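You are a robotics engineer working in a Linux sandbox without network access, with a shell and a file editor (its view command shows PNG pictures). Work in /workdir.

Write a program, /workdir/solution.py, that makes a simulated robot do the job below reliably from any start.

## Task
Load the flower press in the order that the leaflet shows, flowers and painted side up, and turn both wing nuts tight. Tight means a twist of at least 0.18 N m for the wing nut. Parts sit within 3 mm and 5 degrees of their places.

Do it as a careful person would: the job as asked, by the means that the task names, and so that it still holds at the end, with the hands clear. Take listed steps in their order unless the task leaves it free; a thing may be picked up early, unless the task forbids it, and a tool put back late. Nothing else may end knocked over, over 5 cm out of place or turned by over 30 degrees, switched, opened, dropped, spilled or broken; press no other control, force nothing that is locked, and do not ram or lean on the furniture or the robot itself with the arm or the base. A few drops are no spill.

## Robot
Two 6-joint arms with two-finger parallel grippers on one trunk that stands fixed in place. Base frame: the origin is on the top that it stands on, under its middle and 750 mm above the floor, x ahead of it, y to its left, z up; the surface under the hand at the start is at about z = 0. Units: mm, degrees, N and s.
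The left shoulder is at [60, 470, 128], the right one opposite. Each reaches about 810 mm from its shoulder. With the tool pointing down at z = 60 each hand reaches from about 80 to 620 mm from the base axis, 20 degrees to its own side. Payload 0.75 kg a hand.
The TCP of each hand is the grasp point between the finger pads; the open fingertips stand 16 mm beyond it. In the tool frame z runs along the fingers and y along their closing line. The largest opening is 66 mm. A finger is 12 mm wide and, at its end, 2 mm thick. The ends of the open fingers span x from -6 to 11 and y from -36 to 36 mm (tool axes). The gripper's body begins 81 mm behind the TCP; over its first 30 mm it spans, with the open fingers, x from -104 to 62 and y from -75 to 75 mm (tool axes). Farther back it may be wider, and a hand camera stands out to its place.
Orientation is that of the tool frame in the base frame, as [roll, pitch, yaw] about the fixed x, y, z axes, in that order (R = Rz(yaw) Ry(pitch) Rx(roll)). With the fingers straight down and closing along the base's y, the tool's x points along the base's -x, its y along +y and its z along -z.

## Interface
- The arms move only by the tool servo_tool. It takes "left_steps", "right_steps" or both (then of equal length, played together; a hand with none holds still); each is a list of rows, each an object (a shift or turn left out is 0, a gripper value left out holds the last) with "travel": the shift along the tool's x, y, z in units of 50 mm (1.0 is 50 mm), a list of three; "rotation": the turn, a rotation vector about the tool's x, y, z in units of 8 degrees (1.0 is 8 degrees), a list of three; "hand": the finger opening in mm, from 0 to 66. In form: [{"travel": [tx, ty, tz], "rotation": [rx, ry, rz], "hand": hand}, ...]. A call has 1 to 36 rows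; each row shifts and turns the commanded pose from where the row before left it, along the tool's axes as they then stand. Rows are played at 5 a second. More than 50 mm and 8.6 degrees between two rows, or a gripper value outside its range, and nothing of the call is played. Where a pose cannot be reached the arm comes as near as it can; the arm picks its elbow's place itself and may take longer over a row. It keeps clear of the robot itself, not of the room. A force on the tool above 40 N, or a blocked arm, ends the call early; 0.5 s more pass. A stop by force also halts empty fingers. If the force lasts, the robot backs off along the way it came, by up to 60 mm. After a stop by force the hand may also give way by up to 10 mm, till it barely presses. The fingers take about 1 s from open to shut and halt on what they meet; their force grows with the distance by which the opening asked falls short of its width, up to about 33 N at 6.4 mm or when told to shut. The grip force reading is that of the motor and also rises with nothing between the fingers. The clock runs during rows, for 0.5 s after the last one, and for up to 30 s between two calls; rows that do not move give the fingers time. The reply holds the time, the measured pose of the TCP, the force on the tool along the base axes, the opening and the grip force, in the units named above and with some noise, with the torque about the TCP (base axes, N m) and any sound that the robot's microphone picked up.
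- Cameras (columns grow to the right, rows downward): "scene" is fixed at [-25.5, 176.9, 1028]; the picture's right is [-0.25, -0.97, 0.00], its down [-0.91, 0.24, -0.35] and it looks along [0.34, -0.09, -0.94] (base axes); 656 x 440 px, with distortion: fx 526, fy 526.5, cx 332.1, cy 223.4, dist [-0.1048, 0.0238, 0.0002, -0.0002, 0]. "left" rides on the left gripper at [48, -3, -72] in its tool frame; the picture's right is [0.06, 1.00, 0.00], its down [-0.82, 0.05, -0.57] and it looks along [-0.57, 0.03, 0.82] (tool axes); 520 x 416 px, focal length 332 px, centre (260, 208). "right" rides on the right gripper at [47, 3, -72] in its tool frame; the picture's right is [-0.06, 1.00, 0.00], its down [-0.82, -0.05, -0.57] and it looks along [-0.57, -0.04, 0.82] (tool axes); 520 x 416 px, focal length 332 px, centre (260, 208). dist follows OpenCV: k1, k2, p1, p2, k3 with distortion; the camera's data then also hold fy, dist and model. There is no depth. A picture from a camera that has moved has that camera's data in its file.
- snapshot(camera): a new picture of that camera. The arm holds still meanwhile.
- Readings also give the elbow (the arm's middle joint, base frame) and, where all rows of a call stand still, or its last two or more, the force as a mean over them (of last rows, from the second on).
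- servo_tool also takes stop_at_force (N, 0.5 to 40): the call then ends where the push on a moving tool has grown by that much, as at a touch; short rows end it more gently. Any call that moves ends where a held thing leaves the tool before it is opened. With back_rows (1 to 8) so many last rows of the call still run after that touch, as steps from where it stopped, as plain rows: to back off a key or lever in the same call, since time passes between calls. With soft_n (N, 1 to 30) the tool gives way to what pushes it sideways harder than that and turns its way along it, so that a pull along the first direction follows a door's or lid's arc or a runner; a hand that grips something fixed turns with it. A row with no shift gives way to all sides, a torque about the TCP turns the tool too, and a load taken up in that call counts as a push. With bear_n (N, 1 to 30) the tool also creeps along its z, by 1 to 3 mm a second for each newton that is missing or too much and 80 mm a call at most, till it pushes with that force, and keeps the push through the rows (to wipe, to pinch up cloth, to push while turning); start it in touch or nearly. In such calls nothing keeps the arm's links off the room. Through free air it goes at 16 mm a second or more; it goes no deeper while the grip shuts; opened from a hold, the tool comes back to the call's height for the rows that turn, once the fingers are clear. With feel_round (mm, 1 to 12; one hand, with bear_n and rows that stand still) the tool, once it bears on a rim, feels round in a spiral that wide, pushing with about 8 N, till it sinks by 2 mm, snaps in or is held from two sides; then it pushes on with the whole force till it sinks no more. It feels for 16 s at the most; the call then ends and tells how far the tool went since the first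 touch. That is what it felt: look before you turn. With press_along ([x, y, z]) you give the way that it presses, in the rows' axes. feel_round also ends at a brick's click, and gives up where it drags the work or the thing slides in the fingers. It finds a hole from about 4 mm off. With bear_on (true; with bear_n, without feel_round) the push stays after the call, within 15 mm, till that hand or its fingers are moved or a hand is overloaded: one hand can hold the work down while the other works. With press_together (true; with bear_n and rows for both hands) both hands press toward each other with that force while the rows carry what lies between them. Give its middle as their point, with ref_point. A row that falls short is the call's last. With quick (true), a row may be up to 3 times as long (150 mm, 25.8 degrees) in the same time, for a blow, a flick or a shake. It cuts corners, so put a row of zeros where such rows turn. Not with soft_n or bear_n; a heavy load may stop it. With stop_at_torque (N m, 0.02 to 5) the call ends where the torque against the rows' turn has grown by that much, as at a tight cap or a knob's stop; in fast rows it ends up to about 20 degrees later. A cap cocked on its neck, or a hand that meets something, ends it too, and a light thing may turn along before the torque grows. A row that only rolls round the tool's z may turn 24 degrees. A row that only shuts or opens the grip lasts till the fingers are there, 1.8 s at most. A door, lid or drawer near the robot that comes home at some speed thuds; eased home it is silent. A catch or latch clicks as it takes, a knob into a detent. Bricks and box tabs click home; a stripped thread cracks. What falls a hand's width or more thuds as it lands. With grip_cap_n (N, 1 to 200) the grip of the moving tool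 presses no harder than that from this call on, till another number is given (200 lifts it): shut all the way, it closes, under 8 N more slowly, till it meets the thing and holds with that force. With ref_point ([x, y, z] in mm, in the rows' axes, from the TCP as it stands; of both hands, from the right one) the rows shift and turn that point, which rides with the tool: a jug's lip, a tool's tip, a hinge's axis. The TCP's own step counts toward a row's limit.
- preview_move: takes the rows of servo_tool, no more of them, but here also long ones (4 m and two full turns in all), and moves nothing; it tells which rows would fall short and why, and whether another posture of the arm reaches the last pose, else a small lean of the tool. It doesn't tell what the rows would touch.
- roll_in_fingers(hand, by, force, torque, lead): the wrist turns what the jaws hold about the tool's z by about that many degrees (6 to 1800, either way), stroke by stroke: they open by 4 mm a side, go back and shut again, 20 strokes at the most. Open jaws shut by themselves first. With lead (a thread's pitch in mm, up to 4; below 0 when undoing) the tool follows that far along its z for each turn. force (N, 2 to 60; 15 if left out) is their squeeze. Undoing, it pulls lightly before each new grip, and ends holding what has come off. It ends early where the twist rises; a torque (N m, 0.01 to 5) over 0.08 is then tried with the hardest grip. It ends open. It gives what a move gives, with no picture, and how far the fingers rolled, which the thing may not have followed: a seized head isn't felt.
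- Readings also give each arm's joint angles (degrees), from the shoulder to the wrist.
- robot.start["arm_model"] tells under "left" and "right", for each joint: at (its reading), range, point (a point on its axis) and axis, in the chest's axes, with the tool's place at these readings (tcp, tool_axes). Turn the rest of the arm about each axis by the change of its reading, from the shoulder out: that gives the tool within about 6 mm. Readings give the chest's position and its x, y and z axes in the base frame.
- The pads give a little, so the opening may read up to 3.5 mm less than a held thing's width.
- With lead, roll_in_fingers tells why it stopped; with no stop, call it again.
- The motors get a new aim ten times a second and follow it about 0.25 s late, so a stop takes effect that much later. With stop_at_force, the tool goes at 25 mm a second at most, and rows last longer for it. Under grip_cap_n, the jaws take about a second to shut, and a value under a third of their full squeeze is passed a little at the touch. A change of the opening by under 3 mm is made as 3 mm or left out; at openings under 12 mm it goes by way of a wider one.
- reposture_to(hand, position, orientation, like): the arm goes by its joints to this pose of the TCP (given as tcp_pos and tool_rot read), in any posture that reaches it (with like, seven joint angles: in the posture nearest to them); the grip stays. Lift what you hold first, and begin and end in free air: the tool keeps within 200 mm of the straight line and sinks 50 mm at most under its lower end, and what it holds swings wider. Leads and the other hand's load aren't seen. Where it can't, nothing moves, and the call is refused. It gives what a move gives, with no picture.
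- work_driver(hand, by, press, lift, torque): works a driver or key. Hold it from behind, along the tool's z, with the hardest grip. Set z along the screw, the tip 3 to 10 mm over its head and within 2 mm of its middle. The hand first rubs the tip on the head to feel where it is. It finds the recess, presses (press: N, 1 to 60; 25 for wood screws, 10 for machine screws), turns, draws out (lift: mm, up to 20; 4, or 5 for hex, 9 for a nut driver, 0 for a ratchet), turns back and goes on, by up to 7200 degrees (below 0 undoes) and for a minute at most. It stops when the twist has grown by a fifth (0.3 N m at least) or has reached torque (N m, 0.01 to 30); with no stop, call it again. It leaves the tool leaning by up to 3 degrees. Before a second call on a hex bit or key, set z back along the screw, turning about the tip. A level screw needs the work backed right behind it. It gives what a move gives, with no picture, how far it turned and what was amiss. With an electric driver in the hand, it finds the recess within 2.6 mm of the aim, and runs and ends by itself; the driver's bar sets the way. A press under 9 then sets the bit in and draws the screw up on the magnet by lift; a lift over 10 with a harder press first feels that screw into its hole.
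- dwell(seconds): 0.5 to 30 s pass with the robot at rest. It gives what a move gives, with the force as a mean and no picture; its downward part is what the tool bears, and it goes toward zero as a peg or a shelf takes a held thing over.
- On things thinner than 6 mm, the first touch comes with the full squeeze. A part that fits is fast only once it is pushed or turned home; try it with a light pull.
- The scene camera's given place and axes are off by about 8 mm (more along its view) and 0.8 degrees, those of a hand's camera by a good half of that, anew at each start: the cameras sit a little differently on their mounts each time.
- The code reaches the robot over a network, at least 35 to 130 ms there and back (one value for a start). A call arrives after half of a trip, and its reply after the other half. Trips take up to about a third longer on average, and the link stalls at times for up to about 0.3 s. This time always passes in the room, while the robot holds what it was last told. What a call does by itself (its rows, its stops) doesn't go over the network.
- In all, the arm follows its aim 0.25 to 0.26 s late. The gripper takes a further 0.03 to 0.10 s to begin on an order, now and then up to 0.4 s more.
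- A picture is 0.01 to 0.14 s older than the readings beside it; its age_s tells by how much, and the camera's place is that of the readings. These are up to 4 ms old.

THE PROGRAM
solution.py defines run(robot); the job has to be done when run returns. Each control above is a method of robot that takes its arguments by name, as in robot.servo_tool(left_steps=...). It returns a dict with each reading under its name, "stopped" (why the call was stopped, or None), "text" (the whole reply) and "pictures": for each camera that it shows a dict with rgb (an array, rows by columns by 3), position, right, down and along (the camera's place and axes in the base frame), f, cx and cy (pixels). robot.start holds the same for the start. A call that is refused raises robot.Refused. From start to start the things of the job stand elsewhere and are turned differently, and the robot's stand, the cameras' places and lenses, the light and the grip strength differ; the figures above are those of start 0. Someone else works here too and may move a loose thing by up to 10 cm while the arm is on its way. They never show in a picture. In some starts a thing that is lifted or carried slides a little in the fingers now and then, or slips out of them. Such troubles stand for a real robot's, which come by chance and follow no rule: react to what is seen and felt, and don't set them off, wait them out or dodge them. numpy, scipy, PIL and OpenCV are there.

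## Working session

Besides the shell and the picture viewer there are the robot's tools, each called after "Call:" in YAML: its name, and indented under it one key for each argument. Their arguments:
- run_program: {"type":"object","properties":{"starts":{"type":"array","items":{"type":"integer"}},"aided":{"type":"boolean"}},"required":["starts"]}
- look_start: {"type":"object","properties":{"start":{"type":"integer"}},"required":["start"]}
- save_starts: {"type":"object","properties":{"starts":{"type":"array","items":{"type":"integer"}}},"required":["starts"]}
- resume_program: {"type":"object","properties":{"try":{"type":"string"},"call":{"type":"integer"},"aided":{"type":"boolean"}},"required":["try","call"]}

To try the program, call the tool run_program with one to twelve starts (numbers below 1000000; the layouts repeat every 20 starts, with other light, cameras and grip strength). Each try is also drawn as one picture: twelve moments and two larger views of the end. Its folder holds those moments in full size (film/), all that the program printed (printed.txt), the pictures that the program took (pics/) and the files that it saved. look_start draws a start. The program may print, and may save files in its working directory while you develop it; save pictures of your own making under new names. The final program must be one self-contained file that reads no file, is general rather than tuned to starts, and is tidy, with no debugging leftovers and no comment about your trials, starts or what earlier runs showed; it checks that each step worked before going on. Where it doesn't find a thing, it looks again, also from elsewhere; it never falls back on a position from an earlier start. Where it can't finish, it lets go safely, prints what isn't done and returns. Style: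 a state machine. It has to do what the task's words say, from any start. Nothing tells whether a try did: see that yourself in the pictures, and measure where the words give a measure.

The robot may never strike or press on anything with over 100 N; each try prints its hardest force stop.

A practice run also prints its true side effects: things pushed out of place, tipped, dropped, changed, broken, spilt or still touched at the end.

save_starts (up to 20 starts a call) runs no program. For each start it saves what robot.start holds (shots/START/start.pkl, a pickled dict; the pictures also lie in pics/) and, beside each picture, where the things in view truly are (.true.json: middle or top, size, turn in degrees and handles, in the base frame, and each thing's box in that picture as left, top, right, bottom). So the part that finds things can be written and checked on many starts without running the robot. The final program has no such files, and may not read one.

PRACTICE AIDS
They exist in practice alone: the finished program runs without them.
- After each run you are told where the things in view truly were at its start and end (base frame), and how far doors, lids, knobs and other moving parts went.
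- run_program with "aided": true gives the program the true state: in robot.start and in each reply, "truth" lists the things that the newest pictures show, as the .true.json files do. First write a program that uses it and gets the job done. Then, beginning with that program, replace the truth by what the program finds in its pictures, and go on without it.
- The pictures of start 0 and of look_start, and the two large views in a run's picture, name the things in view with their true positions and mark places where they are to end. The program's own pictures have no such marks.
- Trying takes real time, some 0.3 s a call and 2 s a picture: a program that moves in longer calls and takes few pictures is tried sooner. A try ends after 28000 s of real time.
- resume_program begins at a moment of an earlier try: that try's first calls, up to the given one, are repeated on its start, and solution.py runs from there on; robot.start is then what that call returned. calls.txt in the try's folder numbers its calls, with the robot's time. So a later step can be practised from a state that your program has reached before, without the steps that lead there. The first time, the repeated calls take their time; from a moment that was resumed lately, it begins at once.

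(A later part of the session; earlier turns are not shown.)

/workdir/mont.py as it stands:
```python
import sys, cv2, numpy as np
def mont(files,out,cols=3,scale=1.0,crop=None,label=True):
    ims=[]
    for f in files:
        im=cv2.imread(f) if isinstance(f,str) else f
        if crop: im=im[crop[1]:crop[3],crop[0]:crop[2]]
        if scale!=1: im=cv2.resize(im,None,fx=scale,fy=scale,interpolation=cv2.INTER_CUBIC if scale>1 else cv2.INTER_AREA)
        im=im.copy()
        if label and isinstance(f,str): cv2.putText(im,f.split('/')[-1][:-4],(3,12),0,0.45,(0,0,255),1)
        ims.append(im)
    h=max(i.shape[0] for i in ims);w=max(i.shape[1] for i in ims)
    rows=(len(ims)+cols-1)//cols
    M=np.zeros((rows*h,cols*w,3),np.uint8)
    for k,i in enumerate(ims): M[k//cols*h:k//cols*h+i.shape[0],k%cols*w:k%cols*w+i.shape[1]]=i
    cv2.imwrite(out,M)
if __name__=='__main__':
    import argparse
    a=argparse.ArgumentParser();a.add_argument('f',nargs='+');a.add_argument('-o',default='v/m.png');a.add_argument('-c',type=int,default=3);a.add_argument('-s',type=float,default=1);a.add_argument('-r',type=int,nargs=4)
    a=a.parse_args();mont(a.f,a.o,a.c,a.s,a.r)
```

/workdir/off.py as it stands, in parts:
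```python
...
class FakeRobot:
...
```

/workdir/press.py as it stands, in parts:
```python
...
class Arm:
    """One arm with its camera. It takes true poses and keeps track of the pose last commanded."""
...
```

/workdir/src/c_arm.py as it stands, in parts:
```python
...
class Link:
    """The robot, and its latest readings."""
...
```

```bash
cd /workdir && cat src/b_view.py
```

```text
# ---------------------------------------------------------------- outlines
# An outline is, for an eye given in the thing's frame: edge points, outward normals and tangents.

def join(*outlines):
    return tuple(np.vstack(parts) for parts in zip(*outlines))


def level_edge(points, normals):
    return points, normals, np.cross(Z, normals)


def slab_outline(eye, length, width, height):
    """The silhouette of a slab with round corners whose top is at z = 0."""
    xs, ys = np.linspace(6 - length / 2, length / 2 - 6, 40), np.linspace(6 - width / 2, width / 2 - 6, 16)
    points = np.array([(x, s * width / 2, 0) for s in (1, -1) for x in xs]
                      + [(s * length / 2, y, 0) for s in (1, -1) for y in ys])
    normals = np.array([Y * s for s in (1, -1) for _ in xs] + [X * s for s in (1, -1) for _ in ys])
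    points[((eye - points) * normals).sum(1) > 0, 2] = -height
    return level_edge(points, normals)


def circle_outline(centre, radius, count=16, eye=None, side=0):
    """A level circle; with an eye, only its near (side 1) or far (side -1) part."""
    angles = np.arange(count) * 2 * np.pi / count
    normals = np.c_[np.cos(angles), np.sin(angles), 0 * angles]
    if side:
        normals = normals[side * (normals @ (eye - centre) - radius) > 0]
    return level_edge(centre + radius * normals, normals)


def rod_outline(eye, centre, radius, low, high, count):
    """The two flanks of an upright cylinder."""
    way = eye[:2] - centre[:2]
    middle, half = np.arctan2(way[1], way[0]), np.arccos(min(1.0, radius / (np.linalg.norm(way) + 1e-6)))
    normals = np.repeat([[np.cos(a), np.sin(a), 0] for a in (middle + half, middle - half)], count, 0)
    points = np.r_[centre[:2], 0] + radius * normals + np.outer(np.tile(np.linspace(low, high, count), 2), Z)
    return points, normals, np.tile(Z, (2 * count, 1))


def plate_outline(kind):
    def outline(eye):
        return join(slab_outline(eye, PLATE_LENGTH, PLATE_WIDTH, THICKNESS[kind]),
                    circle_outline(X * HOLE_X, HOLE_R), circle_outline(-X * HOLE_X, HOLE_R))
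    return outline


def behind_box(eye, points, low, high):
    """Which points a box hides from the eye."""
    ray = points - eye + 1e-9
    a, b = (np.asarray(low) - eye) / ray, (np.asarray(high) - eye) / ray
    enter, leave = np.minimum(a, b).max(1), np.maximum(a, b).min(1)
    return (enter < leave) & (enter < 1) & (leave > 0)


def base_outline(stack, covered=(0.0, 0.0)):
    """The base under plates of this height; covered tells how far other parts reach up each bolt beyond that."""
    def outline(eye):
        parts, top = [slab_outline(eye, BASE_LENGTH, BASE_WIDTH, BASE_SIDE)], BOLT_TOP - BASE_TOP
        for x, extra in zip((HOLE_X, -HOLE_X), covered):
            low = stack + extra + 4
            if low < top - 3:
                parts.append(rod_outline(eye, X * x, BOLT_R, low, top - 2, max(4, int((top - low) / 3))))
                parts.append(circle_outline(np.array([x, 0, top - 0.3]), BOLT_R - 0.1, 24, eye, -1))
        points, normals, tangents = join(*parts)
        half = np.array([PLATE_LENGTH / 2 + 3, PLATE_WIDTH / 2 + 3, 0])
        keep = ~behind_box(eye, points, -half, half + Z * (stack + 1)) | (stack == 0)
        return points[keep], normals[keep], tangents[keep]
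    return outline


def finger_outline(opening):
    def outline(eye):
        parts = []
        for s in (1, -1):
            corners = (FINGER + Y * opening / 2) * [1, s, 1]
            for a, b, count, normal in ((0, 1, 14, X), (2, 3, 10, -Y * s), (3, 4, 16, -Y * s)):
                along = np.linspace(0.1, 0.9, count)[:, None]
                parts.append((corners[a] + along * (corners[b] - corners[a]), np.tile(normal, (count, 1)),
                              np.tile(unit(corners[b] - corners[a]), (count, 1))))
        return join(*parts)
    return outline


# ---------------------------------------------------------------- pictures

# Colours as log(red / green) and log(blue / green) against the table, with how far they may stray.
COLOURS = {
    "tan": (0.135, -0.23, 0.085, 0.125), "tray": (-0.2, -0.16, 0.11, 0.11), "pink": (0.1, 0.04, 0.06, 0.06),
    "blue": (-0.16, 0.12, 0.1, 0.075), "teal": (-0.75, 0.04, 0.5, 0.13), "purple": (0.14, 0.33, 0.16, 0.22),
    "plain": (0.0, 0.0, 0.055, 0.065), "brass": (0.28, -1.2, 0.3, 0.72),
}


class Fit:
    """An outline laid onto a picture: its pose, how well the edges agree, and how firmly they fix the pose."""

    def __init__(self, pose, share=0.0, count=0, firmness=None):
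        self.pose, self.share, self.count, self.firmness = pose, share, count, firmness

    def good(self, share=0.62, count=40):
        return self.share >= share and self.count >= count


class View:
    """One picture from a hand's camera, evened out in brightness and colour."""

    def __init__(self, arm, picture, opening):
        self.arm, self.opening = arm, opening
        self.f = picture["f"]
        self.centre = np.array([picture["cx"], picture["cy"]]) - 0.5
        self.q = arm.chain.inverse(camera_pose(picture) @ inv(arm.nominal_mount), arm.q)
        self.raw = picture["rgb"]
        self.height, self.width = self.raw.shape[:2]
        self.develop()

    def develop(self):
        self.free = self.free_of_fingers()
        rgb = self.raw.astype(np.float32) + 1
        clipped = np.clip((rgb.min(2, keepdims=True) - 235) / 20, 0, 1)
        rgb = rgb / (self.arm.white * (1 - clipped) + clipped).astype(np.float32)
        self.rgb = rgb / np.float32(np.percentile(rgb.max(2)[self.free], 80) / 0.82)
        lab = cv2.cvtColor(np.clip(self.rgb / 1.15, 0, 1), cv2.COLOR_RGB2Lab) * np.float32([0.65, 1.1, 1.1])
        self.lab = cv2.GaussianBlur(lab, (0, 0), 0.7)
        smooth = cv2.GaussianBlur(self.rgb, (0, 0), 0.9) + 0.01
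        self.red, self.blue = np.log(smooth[..., 0] / smooth[..., 1]), np.log(smooth[..., 2] / smooth[..., 1])
        self.bright = smooth.max(2)

    @property
    def tool(self):
        return self.arm.true_pose(self.q)

    @property
    def camera(self):
        return self.tool @ self.arm.mount

    def project(self, points):
        """Pixels of points given in the camera's frame."""
        return points[..., :2] / np.maximum(points[..., 2:], 1.0) * self.f + self.centre

    def pixels(self, points):
        """Pixels of points given in the base frame."""
        return self.project(apply(inv(self.camera), points))

    def on_level(self, pixels, z):
        """Where the rays through these pixels meet the height z."""
        camera = self.camera
        offsets = (np.asarray(pixels, float) - self.centre) / self.f
        rays = np.concatenate([offsets, np.ones_like(offsets[..., :1])], -1) @ camera[:3, :3].T
        return camera[:3, 3] + rays * ((z - camera[2, 3]) / np.minimum(rays[..., 2:], -1e-3))

    def free_of_fingers(self):
        mask = np.zeros((self.height, self.width), np.uint8)
        for s in (1, -1):
            root = FINGER[3] + 1.9 * (FINGER[4] - FINGER[3])
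            corners = np.vstack([FINGER[0] + Y * 70, FINGER, root, root + Y * 70]) + Y * self.opening / 2
            pixels = self.project(apply(inv(self.arm.mount), corners * [1, s, 1]))
            cv2.fillPoly(mask, [np.round(pixels).astype(np.int32)], 1)
        return cv2.dilate(mask, np.ones((7, 7), np.uint8)) == 0

    def sees(self, pixels, border=3):
        col, row = np.round(pixels[..., 0]).astype(int), np.round(pixels[..., 1]).astype(int)
        inside = (col >= border) & (col < self.width - border) & (row >= border) & (row < self.height - border)
        return inside & self.free[np.clip(row, 0, self.height - 1), np.clip(col, 0, self.width - 1)]

    def colour(self, name):
        red, blue, red_range, blue_range = COLOURS[name]
        near = ((self.red - red) / red_range) ** 2 + ((self.blue - blue) / blue_range) ** 2 < 1
        return near & (self.bright > (0.15 if name == "brass" else 0.3)) & self.free

    @staticmethod
    def sample(image, pixels):
        pixels = pixels.astype(np.float32)
        return cv2.remap(image, pixels[..., 0], pixels[..., 1], cv2.INTER_LINEAR, borderMode=cv2.BORDER_REPLICATE)

    def trace(self, outline, pose):
        """The visible points of an outline at this pose in the camera's frame, their pixels and their normals."""
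        points, normals, tangents = outline(inv(pose)[:3, 3])
        seen = apply(pose, points)
        pixels = self.project(seen)
        across = unit((self.project(apply(pose, points + 0.1 * tangents)) - pixels)[:, ::-1] * [1, -1])
        across *= np.sign(((self.project(apply(pose, points + 0.1 * normals)) - pixels) * across).sum(1))[:, None]
        keep = self.sees(pixels) & (seen[:, 2] > 20)
        return points[keep], pixels[keep], across[keep]

    def edges(self, pixels, across, reach):
        """How far the likeliest edge lies along each normal, and its strength."""
        steps = np.arange(-reach - 1, reach + 1.01, 0.5)
        along = across[:, ::-1] * [1, -1]
        line = pixels[:, None] + steps[:, None] * across[:, None]
        profile = sum(self.sample(self.lab, line + k * along[:, None]) for k in (-1, 0, 1)) / 3
        slope = np.linalg.norm(profile[:, 2:] - profile[:, :-2], axis=2)
        steps, inner = steps[2:-2], slope[:, 1:-1]
        peaks = (inner >= slope[:, 2:]) & (inner >= slope[:, :-2]) & self.sees(line[:, 2:-2], 1)
        score = peaks * inner * np.exp(-0.5 * (steps / reach) ** 2)
        rows, best = np.arange(len(pixels)), score.argmax(1)
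        a, b, c = slope[rows, best], slope[rows, best + 1], slope[rows, best + 2]
        return steps[best] + np.clip(0.25 * (a - c) / np.minimum(a - 2 * b + c, -1e-6), -0.5, 0.5), score.max(1)

    def slide(self, outline, pose, reach, swing, step=2.0):
        """Tries shifts and turns of a pose (camera frame) within its own plane for the best-matching edges."""
        points, pixels, across = self.trace(outline, pose)
        if len(points) < 10:
            return pose
        grid = np.arange(-reach, reach + 0.01, step)
        offsets = np.array([(x, y, 0) for x in grid for y in grid])
        best = (-1, pose)
        for angle in np.arange(-swing, swing + 0.01, step):
            tried = self.project(apply(pose, apply(turn(Z, angle), points) + offsets[:, None]))
            span = across * max(1.5, 0.6 * step * self.f / pose[2, 3])
            jump = np.linalg.norm(self.sample(self.lab, tried + span) - self.sample(self.lab, tried - span), axis=2)
            score = (np.minimum(jump, 14) * self.sees(tried)).sum(1)
            if score.max() > best[0]:
                best = (score.max(), pose @ shift(*offsets[score.argmax()]) @ turn(Z, angle))
        return best[1]

    def fit(self, outline, pose, spread, reaches=(6, 4, 3, 2, 2), prior=None):
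        """Refines a pose (camera frame) on the picture's edges; it stays within about spread of the prior."""
        prior = pose if prior is None else prior
        x, spread = untwist(inv(prior) @ pose), np.asarray(spread, float)
        for reach in reaches:
            points, pixels, across = self.trace(outline, prior @ twist(x))
            if len(points) < 10:
                return Fit(prior)
            offset, strength = self.edges(pixels, across, reach)
            targets, found = pixels + offset[:, None] * across, strength > 1.0

            def misses(x):
                return ((self.project(apply(prior @ twist(x), points)) - targets) * across).sum(1)

            for _ in range(3):
                weight = found / (1 + (misses(x) / (0.3 * reach)) ** 2) / max(0.7, reach / 4)
                x, normal = gauss_newton(lambda x: np.r_[weight * misses(x), x / spread], x, 1)
        agree = found & (np.abs(misses(x)) < 0.9)
        return Fit(prior @ twist(x), agree.mean(), agree.sum(), normal - np.diag(spread ** -2.0))

    def locate(self, outline, pose, reach=0, swing=0):
        """Finds a thing that lies level near this pose (base frame)."""
        camera = self.camera
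        seen = inv(camera) @ pose
        if reach:
            seen = self.slide(outline, seen, reach, swing)
        doubt = self.arm.doubt
        fit = self.fit(outline, seen, [8, 8, 0.6 * doubt, 0.2 * doubt, 0.2 * doubt, 6],
                       (12, 9, 6, 4, 3, 2, 2) if doubt > 2 else (7, 5, 3, 2, 2))
        fit.seen, fit.pose = fit.pose, camera @ fit.pose
        return fit

    def from_above(self, z, scale=2.5, reach=330.0):
        """A grid of points on the level z round the spot looked at, their pixels and which are visible."""
        middle = self.on_level(self.centre - [0, 60], z)
        steps = np.arange(-reach, reach, scale)
        grid = np.dstack([*np.meshgrid(middle[0] + steps, middle[1] + steps), np.full((len(steps),) * 2, z)])
        pixels = self.pixels(grid)
        steep = np.linalg.norm(grid[..., :2] - self.camera[:2, 3], axis=2) < 1.8 * (self.camera[2, 3] - z)
        return grid, pixels, self.sees(pixels) & steep

    def stencil(self, z, layers, period=180, most=4, scale=2.5):
        """Level poses at which coloured boxes match best.

        Each layer is (colour mask, weight, box, box cut out of it), a box being (middle x, length, width).
        """
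        grid, pixels, visible = self.from_above(z, scale)
        steps = np.arange(-125, 125.1, scale)
        xs, ys = np.meshgrid(steps, steps)
        maps = [self.sample(layer[0].astype(np.float32), pixels) * visible for layer in layers]
        visible = visible.astype(np.float32)
        best, best_yaw = np.full(visible.shape, -9.0), np.zeros(visible.shape)
        for yaw in range(0, period, 6):
            c, s = np.cos(np.radians(yaw)), np.sin(np.radians(yaw))
            u, v, score = c * xs + s * ys, c * ys - s * xs, 0
            for image, (_, weight, *boxes) in zip(maps, layers):
                inside = [(abs(u - x) <= length / 2) & (abs(v) <= width / 2) for x, length, width in boxes]
                kernel = (inside[0] & ~inside[1] if len(boxes) > 1 else inside[0]).astype(np.float32)
                kernel /= kernel.sum()
                cover = cv2.filter2D(visible, -1, kernel, borderType=cv2.BORDER_CONSTANT)
                share = cv2.filter2D(image, -1, kernel, borderType=cv2.BORDER_CONSTANT)
                score = score + weight * share / (0.3 + 0.7 * cover)
            best_yaw[score > best] = yaw
            best = np.maximum(best, score)
        found = []
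        for _ in range(most):
            at = np.unravel_index(best.argmax(), best.shape)
            found.append((best[at], flat(*grid[at], best_yaw[at])))
            local = apply(inv(found[-1][1]), grid)
            best[(abs(local[..., 0]) < 100) & (abs(local[..., 1]) < 45)] = -9
        return found

    def share(self, mask, pose, length, width):
        """The part of a level box's visible area that the mask covers, and the part that is visible."""
        xs, ys = np.meshgrid(np.linspace(-length / 2, length / 2, 41), np.linspace(-width / 2, width / 2, 15))
        pixels = self.pixels(apply(pose, np.dstack([xs, ys, 0 * xs])))
        visible = self.sees(pixels)
        return (self.sample(mask.astype(np.float32), pixels) * visible).sum() / max(1, visible.sum()), visible.mean()

    def plate_kind(self, pose):
        """Which plate lies at this pose, by its colours; None if none."""
        shares = {name: self.share(self.colour(name), pose, PLATE_LENGTH - 10, PLATE_WIDTH - 8)[0]
                  for name in ("tan", "pink", "blue", "teal", "purple", "plain")}
        if shares["purple"] > 0.03 and shares["plain"] > 0.35:
            return "lavender"
        for name, kind, least in (("tan", "card", 0.7), ("teal", "board", 0.4), ("blue", "daisy", 0.3),
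                                  ("pink", "fern", 0.3)):
            if shares[name] > least:
                return kind
        return None

    def plates(self, kind):
        """Fits of all plates of this kind in view, whether on the tray's rails or lower down."""
        whole, around = (0, PLATE_LENGTH, PLATE_WIDTH), (0, PLATE_LENGTH + 24, PLATE_WIDTH + 24)
        if kind == "lavender":
            mask = self.colour("purple")
            body = mask | self.colour("plain")
            layers = [(mask, 1.2, (31, 50, 28)), (body, 0.4, whole), (body, -0.3, around, whole)]
        else:
            mask = self.colour({"card": "tan", "fern": "pink", "daisy": "blue", "board": "teal"}[kind])
            layers = [(mask, 1, (0, PLATE_LENGTH, PLATE_WIDTH), (0, 110, 30)), (mask, -1, around, whole)]
        if mask.sum() < 100:
            return []
        fits = []
        for level in (RAIL_TOP, 0.0):
            z = level + THICKNESS[kind]
            for score, pose in self.stencil(z, layers, 360 if kind == "lavender" else 180, 4 if kind == "card" else 1):
                if score > 0.4 and all(apart(pose, other.pose) > 35 for other in fits):
                    fit = self.locate(plate_outline(kind), pose, 8, 6)
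                    if fit.good(count=50) and self.plate_kind(fit.pose) == kind:
                        fits.append(fit)
            if fits and kind != "card":
                break
        return fits

    def base(self, stack, covered):
        """The fit of the press's base, if it is in view."""
        mask, whole = self.colour("tan"), (0, BASE_LENGTH + 4, BASE_WIDTH + 4)
        around = (0, BASE_LENGTH + 34, BASE_WIDTH + 34)
        layers = [(mask, 1, whole, (0, PLATE_LENGTH, PLATE_WIDTH)), (mask | self.colour("tray"), -1, around, whole)]
        for score, pose in self.stencil(BASE_TOP - 3, layers, most=2):
            if score > 0.35:
                fit = self.locate(base_outline(stack, covered), shift(z=3) @ pose, 10, 6)
                if fit.good():
                    return fit
        return None
```

```bash
cd /workdir && cat src/c_arm.py && cat off.py t1.py
```

```text
# ---------------------------------------------------------------- arms

class Link:
    """The robot, and its latest readings."""

    def __init__(self, robot):
        self.robot, self.reply = robot, robot.start

    def servo(self, **arguments):
        self.reply = self.robot.servo_tool(**arguments)
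        return self.reply["stopped"]

    def picture(self, side):
        return self.robot.snapshot(camera=side)["pictures"][side]


class Arm:
    """One arm with its camera. It takes true poses and keeps track of the pose last commanded."""

    # The errors: six joint offsets, the sag of shoulder and elbow, the camera's shift and turn on its mount.
    ERROR_SPREAD = np.array([0.7, 1.0, 1.0, 3.0, 3.0, 3.0, 0.5, 0.5, 4.0, 4.0, 8.0, 0.4, 0.4, 0.4])

    def __init__(self, link, side):
        start = link.robot.start
        self.link, self.side, self.sign = link, side, 1 if side == "left" else -1
        self.chain = Chain(start, side)
        self.aim = self.chain.tool.copy()
        self.q = self.chain.home.copy()
        self.nominal_mount = inv(self.chain.tool) @ camera_pose(start["pictures"][side])
        self.errors, self.doubt = np.zeros(14), 15.0
        self.white = np.ones(3, np.float32)
        self.finger_fit, self.sightings = None, []

    # Where the arm is

    @property
    def mount(self):
        return self.nominal_mount @ twist(self.errors[8:])

    def joint_errors(self, q):
        _, _, points = self.chain.forward(q)
        reach = np.linalg.norm(points[4, :2] - points[[1, 2], :2], axis=1)
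        return self.errors[:6] + np.r_[0, self.errors[6:8] * (reach - 330) / 330, 0, 0, 0]

    def true_pose(self, q):
        return self.chain.pose(q + self.joint_errors(q))

    def solve(self, pose, near=None):
        """The joint readings at which the tool truly has this pose; None if out of reach."""
        q = self.chain.inverse(pose, near)
        return None if q is None else q - self.joint_errors(q - self.errors[:6])

    def reaches(self, pose, margin=3.0):
        return self.chain.margin(self.solve(pose)) > margin

    @property
    def pose(self):
        return self.true_pose(self.q)

    @property
    def opening(self):
        return self.link.reply[self.side + "_gripper_width"]

    def outward(self, position):
        """The heading from the shoulder to a place: the wrist's roll is at its middle there."""
        way = np.asarray(position)[:2] - self.chain.shoulder[:2]
        return np.degrees(np.arctan2(way[1], way[0]))

    # Moving

    def rows(self, poses, step, swing):
        rows = []
        for pose in poses:
            way, about = pose[:3, 3] - self.aim[:3, 3], rotvec(inv(self.aim) @ pose)
            count = int(max(1, np.ceil(np.linalg.norm(way) / step), np.ceil(np.linalg.norm(about) / swing)))
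            for _ in range(count):
                travel = self.aim[:3, :3].T @ way / count
                rows.append({"travel": (travel / 50).tolist(), "rotation": (about / count / 8).tolist()})
                self.aim = self.aim @ frame(rot(about / count), travel)
        return rows

    def play(self, rows, **options):
        """Plays rows; returns why they were stopped, or None."""
        stopped = None
        while rows and not stopped:
            stopped = self.link.servo(**{self.side + "_steps": rows[:36]}, **options)
            rows = rows[36:]
        reply = self.link.reply
        self.q = self.chain.inverse(read_pose(reply, self.side), np.array(reply[self.side + "_joint angles"])[Chain.MOVING])
        if stopped:
            self.aim = self.chain.pose(self.q + BAND_MIDDLE)
        return stopped

    def follow(self, joints, step=45.0, swing=8.0, rest=0, hand=None, **options):
        """Commands these joint readings in turn, each allowing for the middle of the friction band."""
        rows = self.rows([self.chain.pose(q + BAND_MIDDLE) for q in joints], step, swing) + [{} for _ in range(rest)]
        if hand is not None:
            rows[0]["hand"] = hand
        return self.play(rows, **options)

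    def line(self, start, pose, step):
        """Joint readings along a straight line from the readings start to a true pose."""
        goal = self.solve(pose)
        if self.chain.margin(goal) < 0:
            raise Trouble(f"the {self.side} hand cannot reach {np.round(pose[:3, 3])}")
        a, b = self.chain.pose(start), self.chain.pose(goal)
        count = int(max(1, np.ceil(np.linalg.norm(b[:3, 3] - a[:3, 3]) / step), np.ceil(np.abs(goal - start).max() / 9),
                        np.ceil(np.linalg.norm(rotvec(inv(a) @ b)) / 7.5)))
        path = []
        for t in np.arange(1, count + 1) / count:
            between = start + t * (goal - start)
            q = self.chain.inverse(frame(self.chain.pose(between)[:3, :3], a[:3, 3] + t * (b - a)[:3, 3]), between)
            path.append(between if self.chain.margin(q) < 0 else q)
        return path

    def move(self, *poses, step=35.0, shake=False, **options):
        path = [self.q]
        for pose in poses:
            path += self.line(path[-1], pose, step)
        if shake:
            path += self.shaking(path[-1])
        return self.follow(path[1:], **options)

    def travel(self, pose, height=TRAVEL_Z, **options):
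        """Goes to a pose by way of a height that clears the bolts."""
        now, ways = self.pose, []
        if now[2, 3] < height - 15:
            ways.append(shift(z=height - now[2, 3]) @ now)
        if pose[2, 3] < height - 15:
            ways.append(shift(z=height - pose[2, 3]) @ pose)
        if self.move(*ways, pose, **options):
            raise Trouble(f"the {self.side} arm was stopped on its way")

    @staticmethod
    def shaking(q, count=10, most=2.4):
        """A dying quiver of all joints, which leaves each at the middle of its friction band."""
        sizes = np.linspace(most, 0.8, count) * (-1) ** np.arange(count)
        return [q + size * BAND * [1, 1, -1, 1, 1, 1] for size in sizes] + [q]

    def grip(self, opening, force=200):
        self.play([{"hand": float(opening)}, {}, {}], grip_cap_n=force)
        return self.opening

    # Seeing

    def look(self):
        return View(self, self.link.picture(self.side), self.opening)

    def gaze(self, spot, yaw, distance, pitch=25.0, lead=0.2):
        """The tool pose from which the camera sees a spot, lead (radians) above the picture's middle."""
        pose = pointing_down((0, 0, 0), yaw, pitch)
        return shift(*(np.asarray(spot) - apply(pose @ self.mount, unit(Z - lead * Y) * distance))) @ pose

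    def measure_fingers(self, view):
        """Finds the camera's place on its mount, and its white, from open fingers over the bare table."""
        grey = cv2.GaussianBlur(view.raw.max(2).astype(np.float32), (0, 0), 1.0)
        light = np.percentile(grey, 75)
        view.free = np.ones_like(view.free)
        view.lab = np.dstack([np.minimum(grey / light, 0.7) * 60, 0 * grey, 0 * grey]).astype(np.float32)
        outline, best = finger_outline(view.opening), (-np.inf, None)
        grid = np.arange(-13, 13.1, 0.7)
        offsets = np.array([(x, y, 0) for x in grid for y in grid])
        for depth in range(-26, 27, 2):
            pose = shift(z=depth) @ inv(self.nominal_mount)
            points, _, across = view.trace(outline, pose)
            tried = view.project(apply(pose, points) + offsets[:, None])
            rise = view.sample(view.lab, tried + 3 * across) - view.sample(view.lab, tried - 3 * across)
            score = rise[..., 0].sum(1)
            best = max(best, (score.max(), shift(*offsets[score.argmax()]) @ pose), key=lambda entry: entry[0])
        fit = view.fit(outline, best[1], [9, 9, 9, 0.4, 0.4, 0.4])
        if not fit.good(0.7):
            return False
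        self.finger_fit = fit
        self.errors[8:] = untwist(inv(self.nominal_mount) @ inv(fit.pose))
        pixels = view.raw[view.free_of_fingers() & (grey > 0.75 * light)].astype(np.float32) + 1
        ratios = pixels / pixels[:, 1:2]
        plain = (abs(np.log(ratios[:, 0])) < 0.13) & (abs(np.log(ratios[:, 2])) < 0.14)
        unclipped = plain & (pixels.max(1) < 254)
        self.white = np.median(ratios[unclipped if unclipped.sum() > 3000 else plain], 0)
        return True

    def note(self, view, name, z, fit):
        """Keeps a sighting of a thing that lies level at height z, for calibrate()."""
        slack = np.linalg.inv(fit.firmness + 1e-4 * np.eye(6)) + np.diag([0.15] * 3 + [0.05] * 3) ** 2
        self.sightings.append((view.q, name, z, fit.seen, np.linalg.cholesky(np.linalg.inv(slack)).T))

    def calibrate(self):
        """Fits the arm's errors to all sightings; returns the things' poses and the typical misfit."""
        places = {}
        for q, name, z, seen, _ in self.sightings:
            pose = self.true_pose(q) @ self.mount @ seen
            places.setdefault(name, flat(*pose[:2, 3], z, heading(pose)))
        names = list(places)
        finger_weight = np.linalg.cholesky(np.linalg.inv(
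            np.linalg.inv(self.finger_fit.firmness + 1e-4 * np.eye(6)) + np.diag([0.4] * 3 + [0.3] * 3) ** 2)).T

        def placed(x):
            return {name: places[name] @ flat(*x[14 + 3 * i:16 + 3 * i], 0, x[16 + 3 * i]) for i, name in enumerate(names)}

        def misfits(x):
            self.errors, poses, cameras, out = x[:14], placed(x), {}, []
            mount = self.mount
            for q, name, _, seen, weight in self.sightings:
                if id(q) not in cameras:
                    cameras[id(q)] = self.true_pose(q) @ mount
                error = untwist(inv(cameras[id(q)] @ seen) @ poses[name])
                if abs(error[5]) > 90 or np.abs(error[3:]).max() > 90:
                    error = untwist(inv(cameras[id(q)] @ seen) @ poses[name] @ turn(Z, 180))
                out.append(weight @ error)
            return np.array(out)

        def residuals(x):
            body = (misfits(x) * trust[:, None]).ravel()
            fingers = finger_weight @ untwist(inv(self.finger_fit.pose) @ inv(self.mount))
            return np.r_[body, fingers, x[:14] / self.ERROR_SPREAD, x[14:] / 100]

        x, trust = np.r_[self.errors, np.zeros(3 * len(names))], np.ones(len(self.sightings))
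        for _ in range(5):
            x, _ = gauss_newton(residuals, x, 1)
            sizes = np.linalg.norm(misfits(x), axis=1)
            trust = 1 / np.sqrt(1 + (sizes / max(4.0, 1.5 * np.median(sizes))) ** 2)
        return placed(x), np.median(sizes)

"""offline helpers"""
import pickle, time, numpy as np, cv2
import press as P
from press import *
from mont import mont
np.set_printoptions(precision=2,suppress=True,linewidth=170)
class FakeRobot:
    def __init__(s,start): s.start=start
def draw(v,items,scale=1):
    im=np.clip(v.rgb[...,::-1]*255,0,255).astype(np.uint8)
    im=cv2.resize(im,None,fx=scale,fy=scale,interpolation=cv2.INTER_CUBIC)
    for outline,pose in items:
        _,px,_=v.trace(outline,pose)
        for u in (px+.5)*scale-.5: cv2.circle(im,(int(round(u[0])),int(round(u[1]))),0 if scale==1 else 1,(0,0,255),-1)
    return im
from off import *
for st in (0,3,6):
    d=pickle.load(open(f'runs/005_start{st}/data.pkl','rb'))
    L=Link(FakeRobot(d['start']))
    for h in('right','left'):
        A=Arm(L,h);S=[s for s in d['shots'] if s['cam']==h]
        def view(s):
            A.q=np.array(s['r'][h+'_joint angles'])[Chain.MOVING];return View(A,s['pic'],s['r'][h+'_gripper_width'])
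        t=time.time();ok=A.measure_fingers(view(S[0]));print(st,h,ok,A.errors[8:],A.white,A.finger_fit and A.finger_fit.share,round(time.time()-t,2))
        known={};log=[]
        for s in [s for s in S if s['tag'] in('tray','base')][1::3]:
            v=view(s);t=time.time();n=0
            found=[(k,RAIL_TOP+THICKNESS[k],f) for k in THICKNESS for f in v.plates(k)]
            b=v.base(0,(0,0))
            if b: found.append(('base',BASE_TOP,b))
            for k,z,f in found:
                name=next((n for n,p in known.items() if n[0]==k and apart(p,f.pose)<35),(k,len(known)));known.setdefault(name,f.pose)
                A.note(v,name,z,f)
            t1=time.time()-t
            if A.sightings: known,mis=A.calibrate();A.doubt=max(1,15/(1+len(log))**1.5)
            log.append(' '.join(f'{k[:2]}{f.share:.2f}' for k,z,f in found)+f' m{mis:.1f}')
        print('  ',' | '.join(log),round(t1,2),round(time.time()-t-t1,2));print('  ',A.errors)
        print('  ',{n[0]:np.round(np.r_[p[:2,3],heading(p)],1).tolist() for n,p in known.items()})
```

View /workdir/start0/pics/000_scene.png

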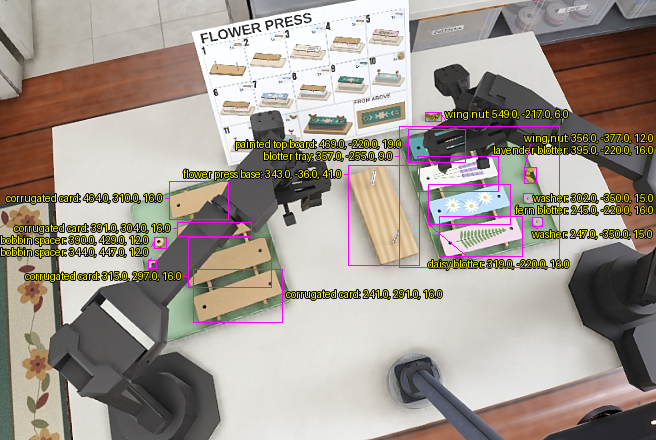

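```bash
cd /workdir && ls shots/0 shots/0/pics; python3 -c "
import json,glob
d=json.load(open(glob.glob('shots/0/pics/*scene*.true.json')[0]))
print(type(d))
for t in (d if isinstance(d,list) else d.get('things',d)): print(t)
"; ls runs; cat lib.py; cat solution.py | head -50
```

```text
shots/0:
pics
start.pkl

shots/0/pics:
000_left.json
000_left.png
000_left.true.json
000_right.json
000_right.png
000_right.true.json
000_scene.json
000_scene.png
000_scene.true.json
<class 'dict'>
{'name': 'flower press base', 'centre': [343.0, -36.0, 41.0], 'size': [210.0, 84.0, 81.0], 'yaw': 4.0, 'tilt': 0, 'foot_top_z': [0.0, 81.0], 'box': [348, 165, 419, 265]}
{'name': 'corrugated card', 'centre': [241.0, 291.0, 16.0], 'size': [170.0, 52.0, 4.0], 'yaw': -84.0, 'tilt': 0, 'foot_top_z': [14.0, 18.0], 'box': [193, 269, 282, 322]}
{'name': 'lavender blotter', 'centre': [395.0, -220.0, 16.0], 'size': [170.0, 52.0, 4.0], 'yaw': -91.0, 'tilt': 0, 'foot_top_z': [14.0, 18.0], 'box': [417, 156, 498, 191]}
{'name': 'corrugated card', 'centre': [315.0, 297.0, 16.0], 'size': [170.0, 52.0, 4.0], 'yaw': -85.0, 'tilt': 0, 'foot_top_z': [14.0, 18.0], 'box': [188, 237, 271, 287]}
{'name': 'fern blotter', 'centre': [245.0, -220.0, 16.0], 'size': [170.0, 52.0, 4.0], 'yaw': -90.0, 'tilt': 0, 'foot_top_z': [14.0, 18.0], 'box': [439, 216, 522, 256]}
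{'name': 'corrugated card', 'centre': [391.0, 304.0, 16.0], 'size': [170.0, 52.0, 4.0], 'yaw': -86.0, 'tilt': 0, 'foot_top_z': [14.0, 18.0], 'box': [177, 222, 251, 236]}
{'name': 'daisy blotter', 'centre': [319.0, -220.0, 16.0], 'size': [170.0, 52.0, 4.0], 'yaw': -89.0, 'tilt': 0, 'foot_top_z': [14.0, 18.0], 'box': [428, 184, 510, 224]}
{'name': 'corrugated card', 'centre': [464.0, 310.0, 16.0], 'size': [170.0, 52.0, 4.0], 'yaw': -87.0, 'tilt': 0, 'foot_top_z': [14.0, 18.0], 'box': [169, 181, 228, 219]}
{'name': 'painted top board', 'centre': [469.0, -220.0, 19.0], 'size': [170.0, 52.0, 10.0], 'yaw': -90.0, 'tilt': 0, 'foot_top_z': [14.0, 24.0], 'box': [408, 129, 465, 162]}
{'name': 'bobbin spacer', 'centre': [344.0, 447.0, 12.0], 'size': [20.0, 20.0, 13.0], 'yaw': -91.0, 'tilt': 0, 'foot_top_z': [5.0, 18.0], 'box': [148, 260, 156, 268]}
{'name': 'washer', 'centre': [247.0, -350.0, 15.0], 'size': [22.0, 22.0, 2.0], 'yaw': -90.0, 'tilt': 0, 'foot_top_z': [14.0, 16.0], 'box': [532, 217, 542, 226]}
{'name': 'bobbin spacer', 'centre': [390.0, 429.0, 12.0], 'size': [20.0, 20.0, 13.0], 'yaw': 105.0, 'tilt': 0, 'foot_top_z': [5.0, 18.0], 'box': [154, 237, 166, 248]}
{'name': 'washer', 'centre': [302.0, -350.0, 15.0], 'size': [22.0, 22.0, 2.0], 'yaw': -90.0, 'tilt': 0, 'foot_top_z': [14.0, 16.0], 'box': [523, 193, 533, 203]}
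{'name': 'wing nut', 'centre': [356.0, -377.0, 12.0], 'size': [37.0, 14.0, 20.0], 'yaw': -28.0, 'tilt': 90, 'foot_top_z': [0.0, 24.0], 'box': [524, 167, 536, 183]}
{'name': 'wing nut', 'centre': [549.0, -217.0, 6.0], 'size': [37.0, 14.0, 20.0], 'yaw': 83.0, 'tilt': 114, 'foot_top_z': [-5.0, 16.0], 'box': [425, 112, 441, 121]}
{'name': 'blotter tray', 'centre': [357.0, -255.0, 9.0], 'size': [270.0, 310.0, 17.0], 'yaw': -90.0, 'tilt': 0, 'foot_top_z': [0.0, 17.0], 'box': [399, 126, 559, 267]}
002_start0
003_start0
004_start0
005_start0
005_start3
005_start6
006_start0
import numpy as np, pickle
from scipy.spatial.transform import Rotation as Rot
np.set_printoptions(precision=2,suppress=True,linewidth=160)
def pose(r,h):
    return np.array(r[h+'_tcp_pos'],float), Rot.from_euler('xyz',r[h+'_tool_rot'],degrees=True).as_matrix()
def rv(R): return Rot.from_matrix(R).as_rotvec(degrees=True)
def rm(v): return Rot.from_rotvec(v,degrees=True).as_matrix()
def down(yaw=0,pitch=0,roll=0):
    return rm([0,0,yaw])@rm([0,pitch,0])@rm([roll,0,0])@np.diag([-1.,1,-1])
class Dev:
    def __init__(s,robot):
        s.robot=robot; s.r=robot.start; s.log=[]
        s.cmd={h:pose(s.r,h) for h in('left','right')}
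        s.shots=[]
    def rows(s,h,wps,step=40,ang=7,hand=None):
        p,R=s.cmd[h]; out=[]
        for p1,R1 in wps:
            p1=np.array(p1,float)
            v=rv(R.T@R1)
            n=max(1,int(np.ceil(max(np.linalg.norm(p1-p)/step,np.linalg.norm(v)/ang))))
            for i in range(n):
                row={'travel':(R.T@(p1-p)/n/50).tolist(),'rotation':(v/n/8).tolist()}
                if hand is not None: row['hand']=hand
                out.append(row); R=R@rm(v/n)
            p=p1;R=R1
        s.cmd[h]=(p,R)
        return out
    def path(s,h,wps,step=40,ang=7,hand=None,still=0,**k):
        rows=s.rows(h,wps,step,ang,hand)+[{}]*still
        while rows:
            s.r=s.robot.servo_tool(**{h+'_steps':rows[:36]},**k); rows=rows[36:]
        s.log.append((h,s.cmd[h],{k:v for k,v in s.r.items() if k!='pictures'}))
        if s.r['stopped']: print('STOP',s.r['stopped'])
        return s.r
    def go(s,h,p,R,**k): return s.path(h,[(p,R)],**k)
    def err(s,h):
        p,R=pose(s.r,h); return np.r_[p-s.cmd[h][0],rv(R@s.cmd[h][1].T)]
    def snap(s,c,tag=''):
        r=s.robot.snapshot(camera=c)
        s.shots.append(dict(cam=c,tag=tag,pic=r['pictures'][c],truth=r.get('truth'),r={k:v for k,v in s.r.items() if k!='pictures'}))
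        return r['pictures'][c]
    def save(s):
        pickle.dump(dict(log=s.log,shots=s.shots,start=s.robot.start),open('data.pkl','wb'))
J=[0,1,3,4,5,6]
class Kin:
    def __init__(s,start,h):
        m=start['arm_model'][h]; c=np.array([0,0,128.])
        s.q0=np.array(m['at'])[J]; s.pt=np.array(m['point'])[J]+c; s.ax=np.array(m['axis'])[J]
        s.ax/=np.linalg.norm(s.ax,axis=1)[:,None]
        s.p0=np.array(m['tcp'])+c; s.R0=Rot.from_matrix(np.array(m['tool_axes']).T).as_matrix()
    def fk(s,q,jac=False):
        R=np.eye(3);t=np.zeros(3);A=[];Pt=[]
        for i in range(6):
            A.append(R@s.ax[i]);Pt.append(R@s.pt[i]+t)
            Ri=rm(s.ax[i]*(q[i]-s.q0[i])); t=t+R@(s.pt[i]-Ri@s.pt[i]); R=R@Ri
        p=R@s.p0+t
        if jac:
            A=np.array(A);Pt=np.array(Pt)
            return p,R@s.R0,np.vstack([np.cross(A,p-Pt).T*np.pi/180,A.T]),A,Pt
        return p,R@s.R0
    def ik(s,p,R,q):
        q=np.array(q,float)
        for i in range(30):
            pc,Rc,Jm,_,_=s.fk(q,True); e=np.r_[p-pc,rv(R@Rc.T)]
            d=np.linalg.solve(Jm,e); q+=d*min(1,20/max(abs(d).max(),1e-9))
            if abs(d).max()<1e-5: break
        return q
import sys; sys.path.insert(0,'/workdir')
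from lib import *
def run(robot):
    D=Dev(robot); h='right'; K=Kin(robot.start,h)
    out=open('out.txt','w')
    def pr(*a): print(*a,file=out,flush=True)
    P=np.array([300,-60,120.]);R=down()
    def lag(): 
        q=K.ik(*pose(D.r,h),np.array(D.r[h+'_joint angles'])[J]); return K.ik(*D.cmd[h],q)-q
    for d in ([0,0,25],[0,0,-25],[20,20,0],[-20,-20,0]):
        D.go(h,P+d,R);D.go(h,P,R,step=8); pr('from',d,D.err(h)[:3],lag())
        for n in (1,4,10,30):
            D.path(h,[],still=n); pr('   still',n,D.err(h)[:3],lag(),D.r[h+'_wrist_force'])
        for k in range(3):
            D.path(h,[(P,down(.5)),(P,R)]); pr('   yaw',D.err(h)[:3],lag(),D.r[h+'_wrist_force'])
    D.r=robot.dwell(seconds=10);pr('dwell',D.err(h)[:3],lag())
    D.go(h,[250,-60,60],R)
    D.go(h,[180,-60,40],R,hand=0)
    D.go(h,[180,-60,0],R,step=4,stop_at_force=6);pr(D.r['text'],D.cmd[h][0])
    D.cmd[h]=pose(D.r,h)
    D.go(h,D.cmd[h][0]+[0,0,30],D.cmd[h][1],still=3);pr('after',D.err(h)[:3],lag(),D.r[h+'_wrist_force'])
    D.go(h,[180,-60,24],R)
    D.path(h,[],still=10,bear_n=3);pr(D.r['text'],D.cmd[h][0])
    D.cmd[h]=pose(D.r,h)
    D.go(h,D.cmd[h][0]+[0,0,30],D.cmd[h][1],still=3);pr('after',D.err(h)[:3],lag(),D.r[h+'_wrist_force'])
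    D.save()
```

```bash
cd /workdir && cat runs/006_start0/calls.txt | head -8; python3 -c "
from off import *
s=pickle.load(open('shots/0/start.pkl','rb'))
L=Link(FakeRobot(s))
for h in ('left','right'):
    A=Arm(L,h);print(A.chain.limits.T,A.chain.home);print(A.chain.points,A.chain.axes, A.chain.tool)
print(s.keys())
"
```

```text
1 1.4 s servo_tool
2 2.8 s servo_tool
3 3.6 s servo_tool
4 5.0 s servo_tool
5 7.6 s servo_tool
6 14.2 s servo_tool
7 15.2 s servo_tool
8 16.2 s servo_tool
[[-175. -104.    2. -175. -105. -175.]
 [ 175.   70.  178.  175.  126.  175.]] [50.28  6.38 81.31 -0.02 93.2  49.97]
[[ 60.  469.8  80.1]
 [ 60.  469.8 128.1]
 [119.1 398.6 419.7]
 [246.8 244.9 427.7]
 [310.7 168.1 431.8]
 [309.7 169.4 327. ]] [[ 0.    0.   -1.  ]
 [ 0.77  0.64  0.  ]
 [ 0.77  0.64  0.  ]
 [-0.64  0.77 -0.04]
 [ 0.77  0.64  0.  ]
 [ 0.01 -0.01  1.  ]] [[ -1.     0.01  -0.01 308.8 ]
 [  0.01   1.     0.01 170.8 ]
 [  0.01   0.01  -1.   232.1 ]
 [  0.     0.     0.     1.  ]]
[[-175. -104.    2. -175. -105. -175.]
 [ 175.   70.  178.  175.  126.  175.]] [51.09 11.75 73.9   0.05 95.05 50.69]
[[  60.  -470.2   80.1]
 [  60.  -470.2  128.1]
 [ 135.  -377.3  409.7]
 [ 260.3 -222.1  424.9]
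 [ 322.9 -144.6  432.5]
 [ 322.  -145.5  327.7]] [[ 0.    0.    1.  ]
 [-0.78  0.63  0.  ]
 [-0.78  0.63  0.  ]
 [ 0.63  0.78  0.08]
 [-0.78  0.63  0.  ]
 [-0.01 -0.01 -1.  ]] [[  -1.     -0.01   -0.01  321.3 ]
 [  -0.01    1.     -0.01 -146.2 ]
 [   0.01   -0.01   -1.    232.6 ]
 [   0.      0.      0.      1.  ]]
dict_keys(['stopped', 'text', 'time_s', 'left_tcp_pos', 'left_tool_rot', 'left_wrist_force', 'left_wrist_torque', 'left_gripper_width', 'left_finger_force', 'left_joint angles', 'left_elbow', 'right_tcp_pos', 'right_tool_rot', 'right_wrist_force', 'right_wrist_torque', 'right_gripper_width', 'right_finger_force', 'right_joint angles', 'right_elbow', 'chest position', 'chest axes', 'pictures', 'arm_model'])
```

```bash
cd /workdir && python3 -c "
from off import *
d=pickle.load(open('runs/005_start0/data.pkl','rb'))
for s in d['shots']:
    h=s['cam']
    if h=='right': print(s['tag'],s['r'][h+'_tcp_pos'],s['r'][h+'_tool_rot'],s['r'][h+'_gripper_width'])
" | head -50; python3 -c "
import json,glob
for k in range(20):
    T={}
    for f in glob.glob(f'shots/{k}/pics/*.true.json'):
        d=json.load(open(f)); d=d if isinstance(d,list) else d.get('things',d)
        for t in d: T[(t['name'],tuple(t['centre']))]=t
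    print(k,[(t['centre'][:2],t['yaw']) for t in T.values() if 'base' in t['name']],'nuts',[(t['centre'],t['yaw'],t['tilt']) for t in T.values() if 'nut' in t['name']])
"
```

```text
grip [152.4, -170.4, 129.4] [-179.2, -20.0, 179.8] 66.1
grip [151.5, -170.2, 129.5] [-179.2, -20.0, 179.8] 51.9
grip [151.3, -170.2, 129.7] [-179.3, -20.0, 179.9] 37.1
grip [151.4, -170.2, 129.7] [-179.3, -20.0, 179.9] 20.0
grip [151.6, -170.1, 129.6] [-179.4, -19.9, 180.0] 9.9
grip [151.3, -170.3, 129.6] [-179.5, -20.0, -179.9] 0.0
grip [151.2, -170.0, 129.5] [-179.6, -20.0, -179.9] 66.1
tray [326.7, -214.5, 76.3] [170.7, -12.9, 110.7] 66.1
tray [340.0, -216.9, 101.9] [173.1, -11.1, 120.3] 66.1
tray [350.9, -233.6, 89.0] [179.2, -18.8, 131.1] 66.1
tray [342.5, -211.6, 102.2] [-173.2, -11.6, 141.9] 66.1
tray [369.8, -251.4, 106.0] [-176.0, -18.7, 152.6] 66.1
tray [361.3, -220.2, 87.0] [178.6, -17.9, 163.3] 66.1
tray [340.5, -210.9, 141.9] [177.7, -4.0, 173.7] 66.1
tray [328.1, -220.4, 109.0] [179.5, -1.7, -176.1] 66.1
tray [349.8, -219.6, 81.3] [178.0, -21.0, -165.1] 66.1
tray [362.9, -210.8, 66.0] [174.8, -13.9, -154.6] 66.1
tray [339.1, -193.4, 139.2] [-174.4, -19.8, -143.9] 66.1
tray [355.2, -225.4, 142.2] [172.9, -22.0, -133.5] 66.1
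tray [321.1, -253.0, 141.8] [176.6, -0.8, -122.7] 66.1
tray [323.5, -246.6, 148.7] [177.0, -4.8, -112.2] 66.1
tray [368.4, -221.0, 104.4] [172.1, -11.5, -101.6] 66.1
tray [366.9, -226.4, 139.3] [170.8, -16.8, -90.8] 66.1
base [343.4, -44.7, 139.8] [174.6, -6.1, -80.3] 66.1
base [335.2, -24.4, 139.4] [-175.3, -19.1, -88.9] 66.1
base [334.7, -46.6, 117.6] [-179.9, -3.9, -99.9] 66.1
base [321.6, -70.6, 141.2] [175.3, -2.6, -110.6] 66.1
base [358.7, -51.4, 161.9] [170.4, -9.9, -121.2] 66.1
base [355.5, -37.7, 169.4] [176.9, -9.6, -126.3] 66.1
base [318.4, -63.9, 160.8] [176.3, -3.1, -138.6] 66.1
base [315.2, -46.7, 157.4] [172.8, -10.9, -147.7] 66.1
base [351.6, -25.0, 136.8] [168.2, -20.7, -154.9] 66.1
base [291.7, -50.2, 134.5] [179.3, -4.3, -167.2] 66.1
base [333.1, -81.6, 152.4] [164.9, -17.2, -176.8] 66.1
base [328.4, -85.8, 146.3] [166.3, -18.7, 173.0] 66.1
base [330.9, -32.4, 124.9] [180.0, -17.0, 161.8] 66.1
base [313.3, -63.6, 143.1] [171.5, -13.1, 150.2] 66.1
base [317.8, -39.8, 173.2] [-179.4, -15.8, 139.7] 66.1
base [281.8, -43.3, 138.5] [172.2, -12.0, 128.6] 66.1
0 [([343.0, -36.0], 4.0)] nuts [([356.0, -377.0, 12.0], -28.0, 90), ([549.0, -217.0, 6.0], 83.0, 114)]
1 [([374.0, -65.0], -160.0)] nuts [([349.0, -449.0, 12.0], 108.0, 90)]
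2 [([304.0, 21.0], -134.0)] nuts [([406.0, -367.0, 12.0], 71.0, 90), ([509.0, -419.0, 6.0], -5.0, 114)]
3 [([294.0, -68.0], 74.0)] nuts [([340.0, -445.0, 12.0], 135.0, 90), ([533.0, -335.0, 6.0], 9.0, 114)]
4 [([277.0, 19.0], -30.0)] nuts [([402.0, -389.0, 12.0], -28.0, 90), ([551.0, -210.0, 6.0], 99.0, 114)]
5 [([285.0, 87.0], -153.0)] nuts [([377.0, -348.0, 15.0], -10.0, 0)]
6 [([274.0, 21.0], -9.0)] nuts [([369.0, -342.0, 15.0], -12.0, 0), ([556.0, -272.0, 6.0], -34.0, 114)]
7 [([282.0, -72.0], -148.0)] nuts [([390.0, -436.0, 12.0], 94.0, 90), ([567.0, -385.0, 6.0], -172.0, 114)]
8 [([270.0, -50.0], -148.0)] nuts [([358.0, -415.0, 12.0], 44.0, 90)]
9 [([295.0, -61.0], 151.0)] nuts [([378.0, -425.0, 15.0], -11.0, 0), ([527.0, -444.0, 8.0], -152.0, 83)]
10 [([295.0, -10.0], -177.0)] nuts [([377.0, -448.0, 15.0], -10.0, 0), ([609.0, -418.0, 6.0], 148.0, 114)]
11 [([269.0, 21.0], 122.0)] nuts [([400.0, -400.0, 7.0], 180.0, 104), ([420.0, -464.0, 7.0], -171.0, 90)]
12 [([350.0, 10.0], 46.0)] nuts [([344.0, -503.0, 12.0], -112.0, 19), ([539.0, -329.0, 7.0], -64.0, 90)]
13 [([339.0, 128.0], 20.0)] nuts [([396.0, -340.0, 12.0], -171.0, 90), ([607.0, -357.0, 6.0], -57.0, 114)]
14 [([322.0, -85.0], 44.0)] nuts [([330.0, -481.0, 12.0], -99.0, 90), ([598.0, -316.0, 6.0], 98.0, 114)]
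15 [([391.0, -31.0], -24.0)] nuts [([360.0, -455.0, 12.0], 111.0, 90), ([490.0, -468.0, 12.0], 3.0, 90)]
16 [([386.0, 17.0], -155.0)] nuts [([360.0, -397.0, 9.0], 124.0, 75), ([425.0, -405.0, 6.0], -176.0, 114)]
17 [([270.0, -114.0], -30.0)] nuts [([363.0, -470.0, 12.0], 176.0, 90), ([585.0, -318.0, 6.0], 150.0, 114)]
18 [([263.0, -46.0], -41.0)] nuts [([377.0, -448.0, 15.0], -10.0, 0), ([475.0, -510.0, 6.0], -138.0, 114)]
19 [([351.0, -71.0], 116.0)] nuts [([321.0, -498.0, 10.0], -88.0, 93), ([474.0, -485.0, 12.0], 1.0, 90)]
```

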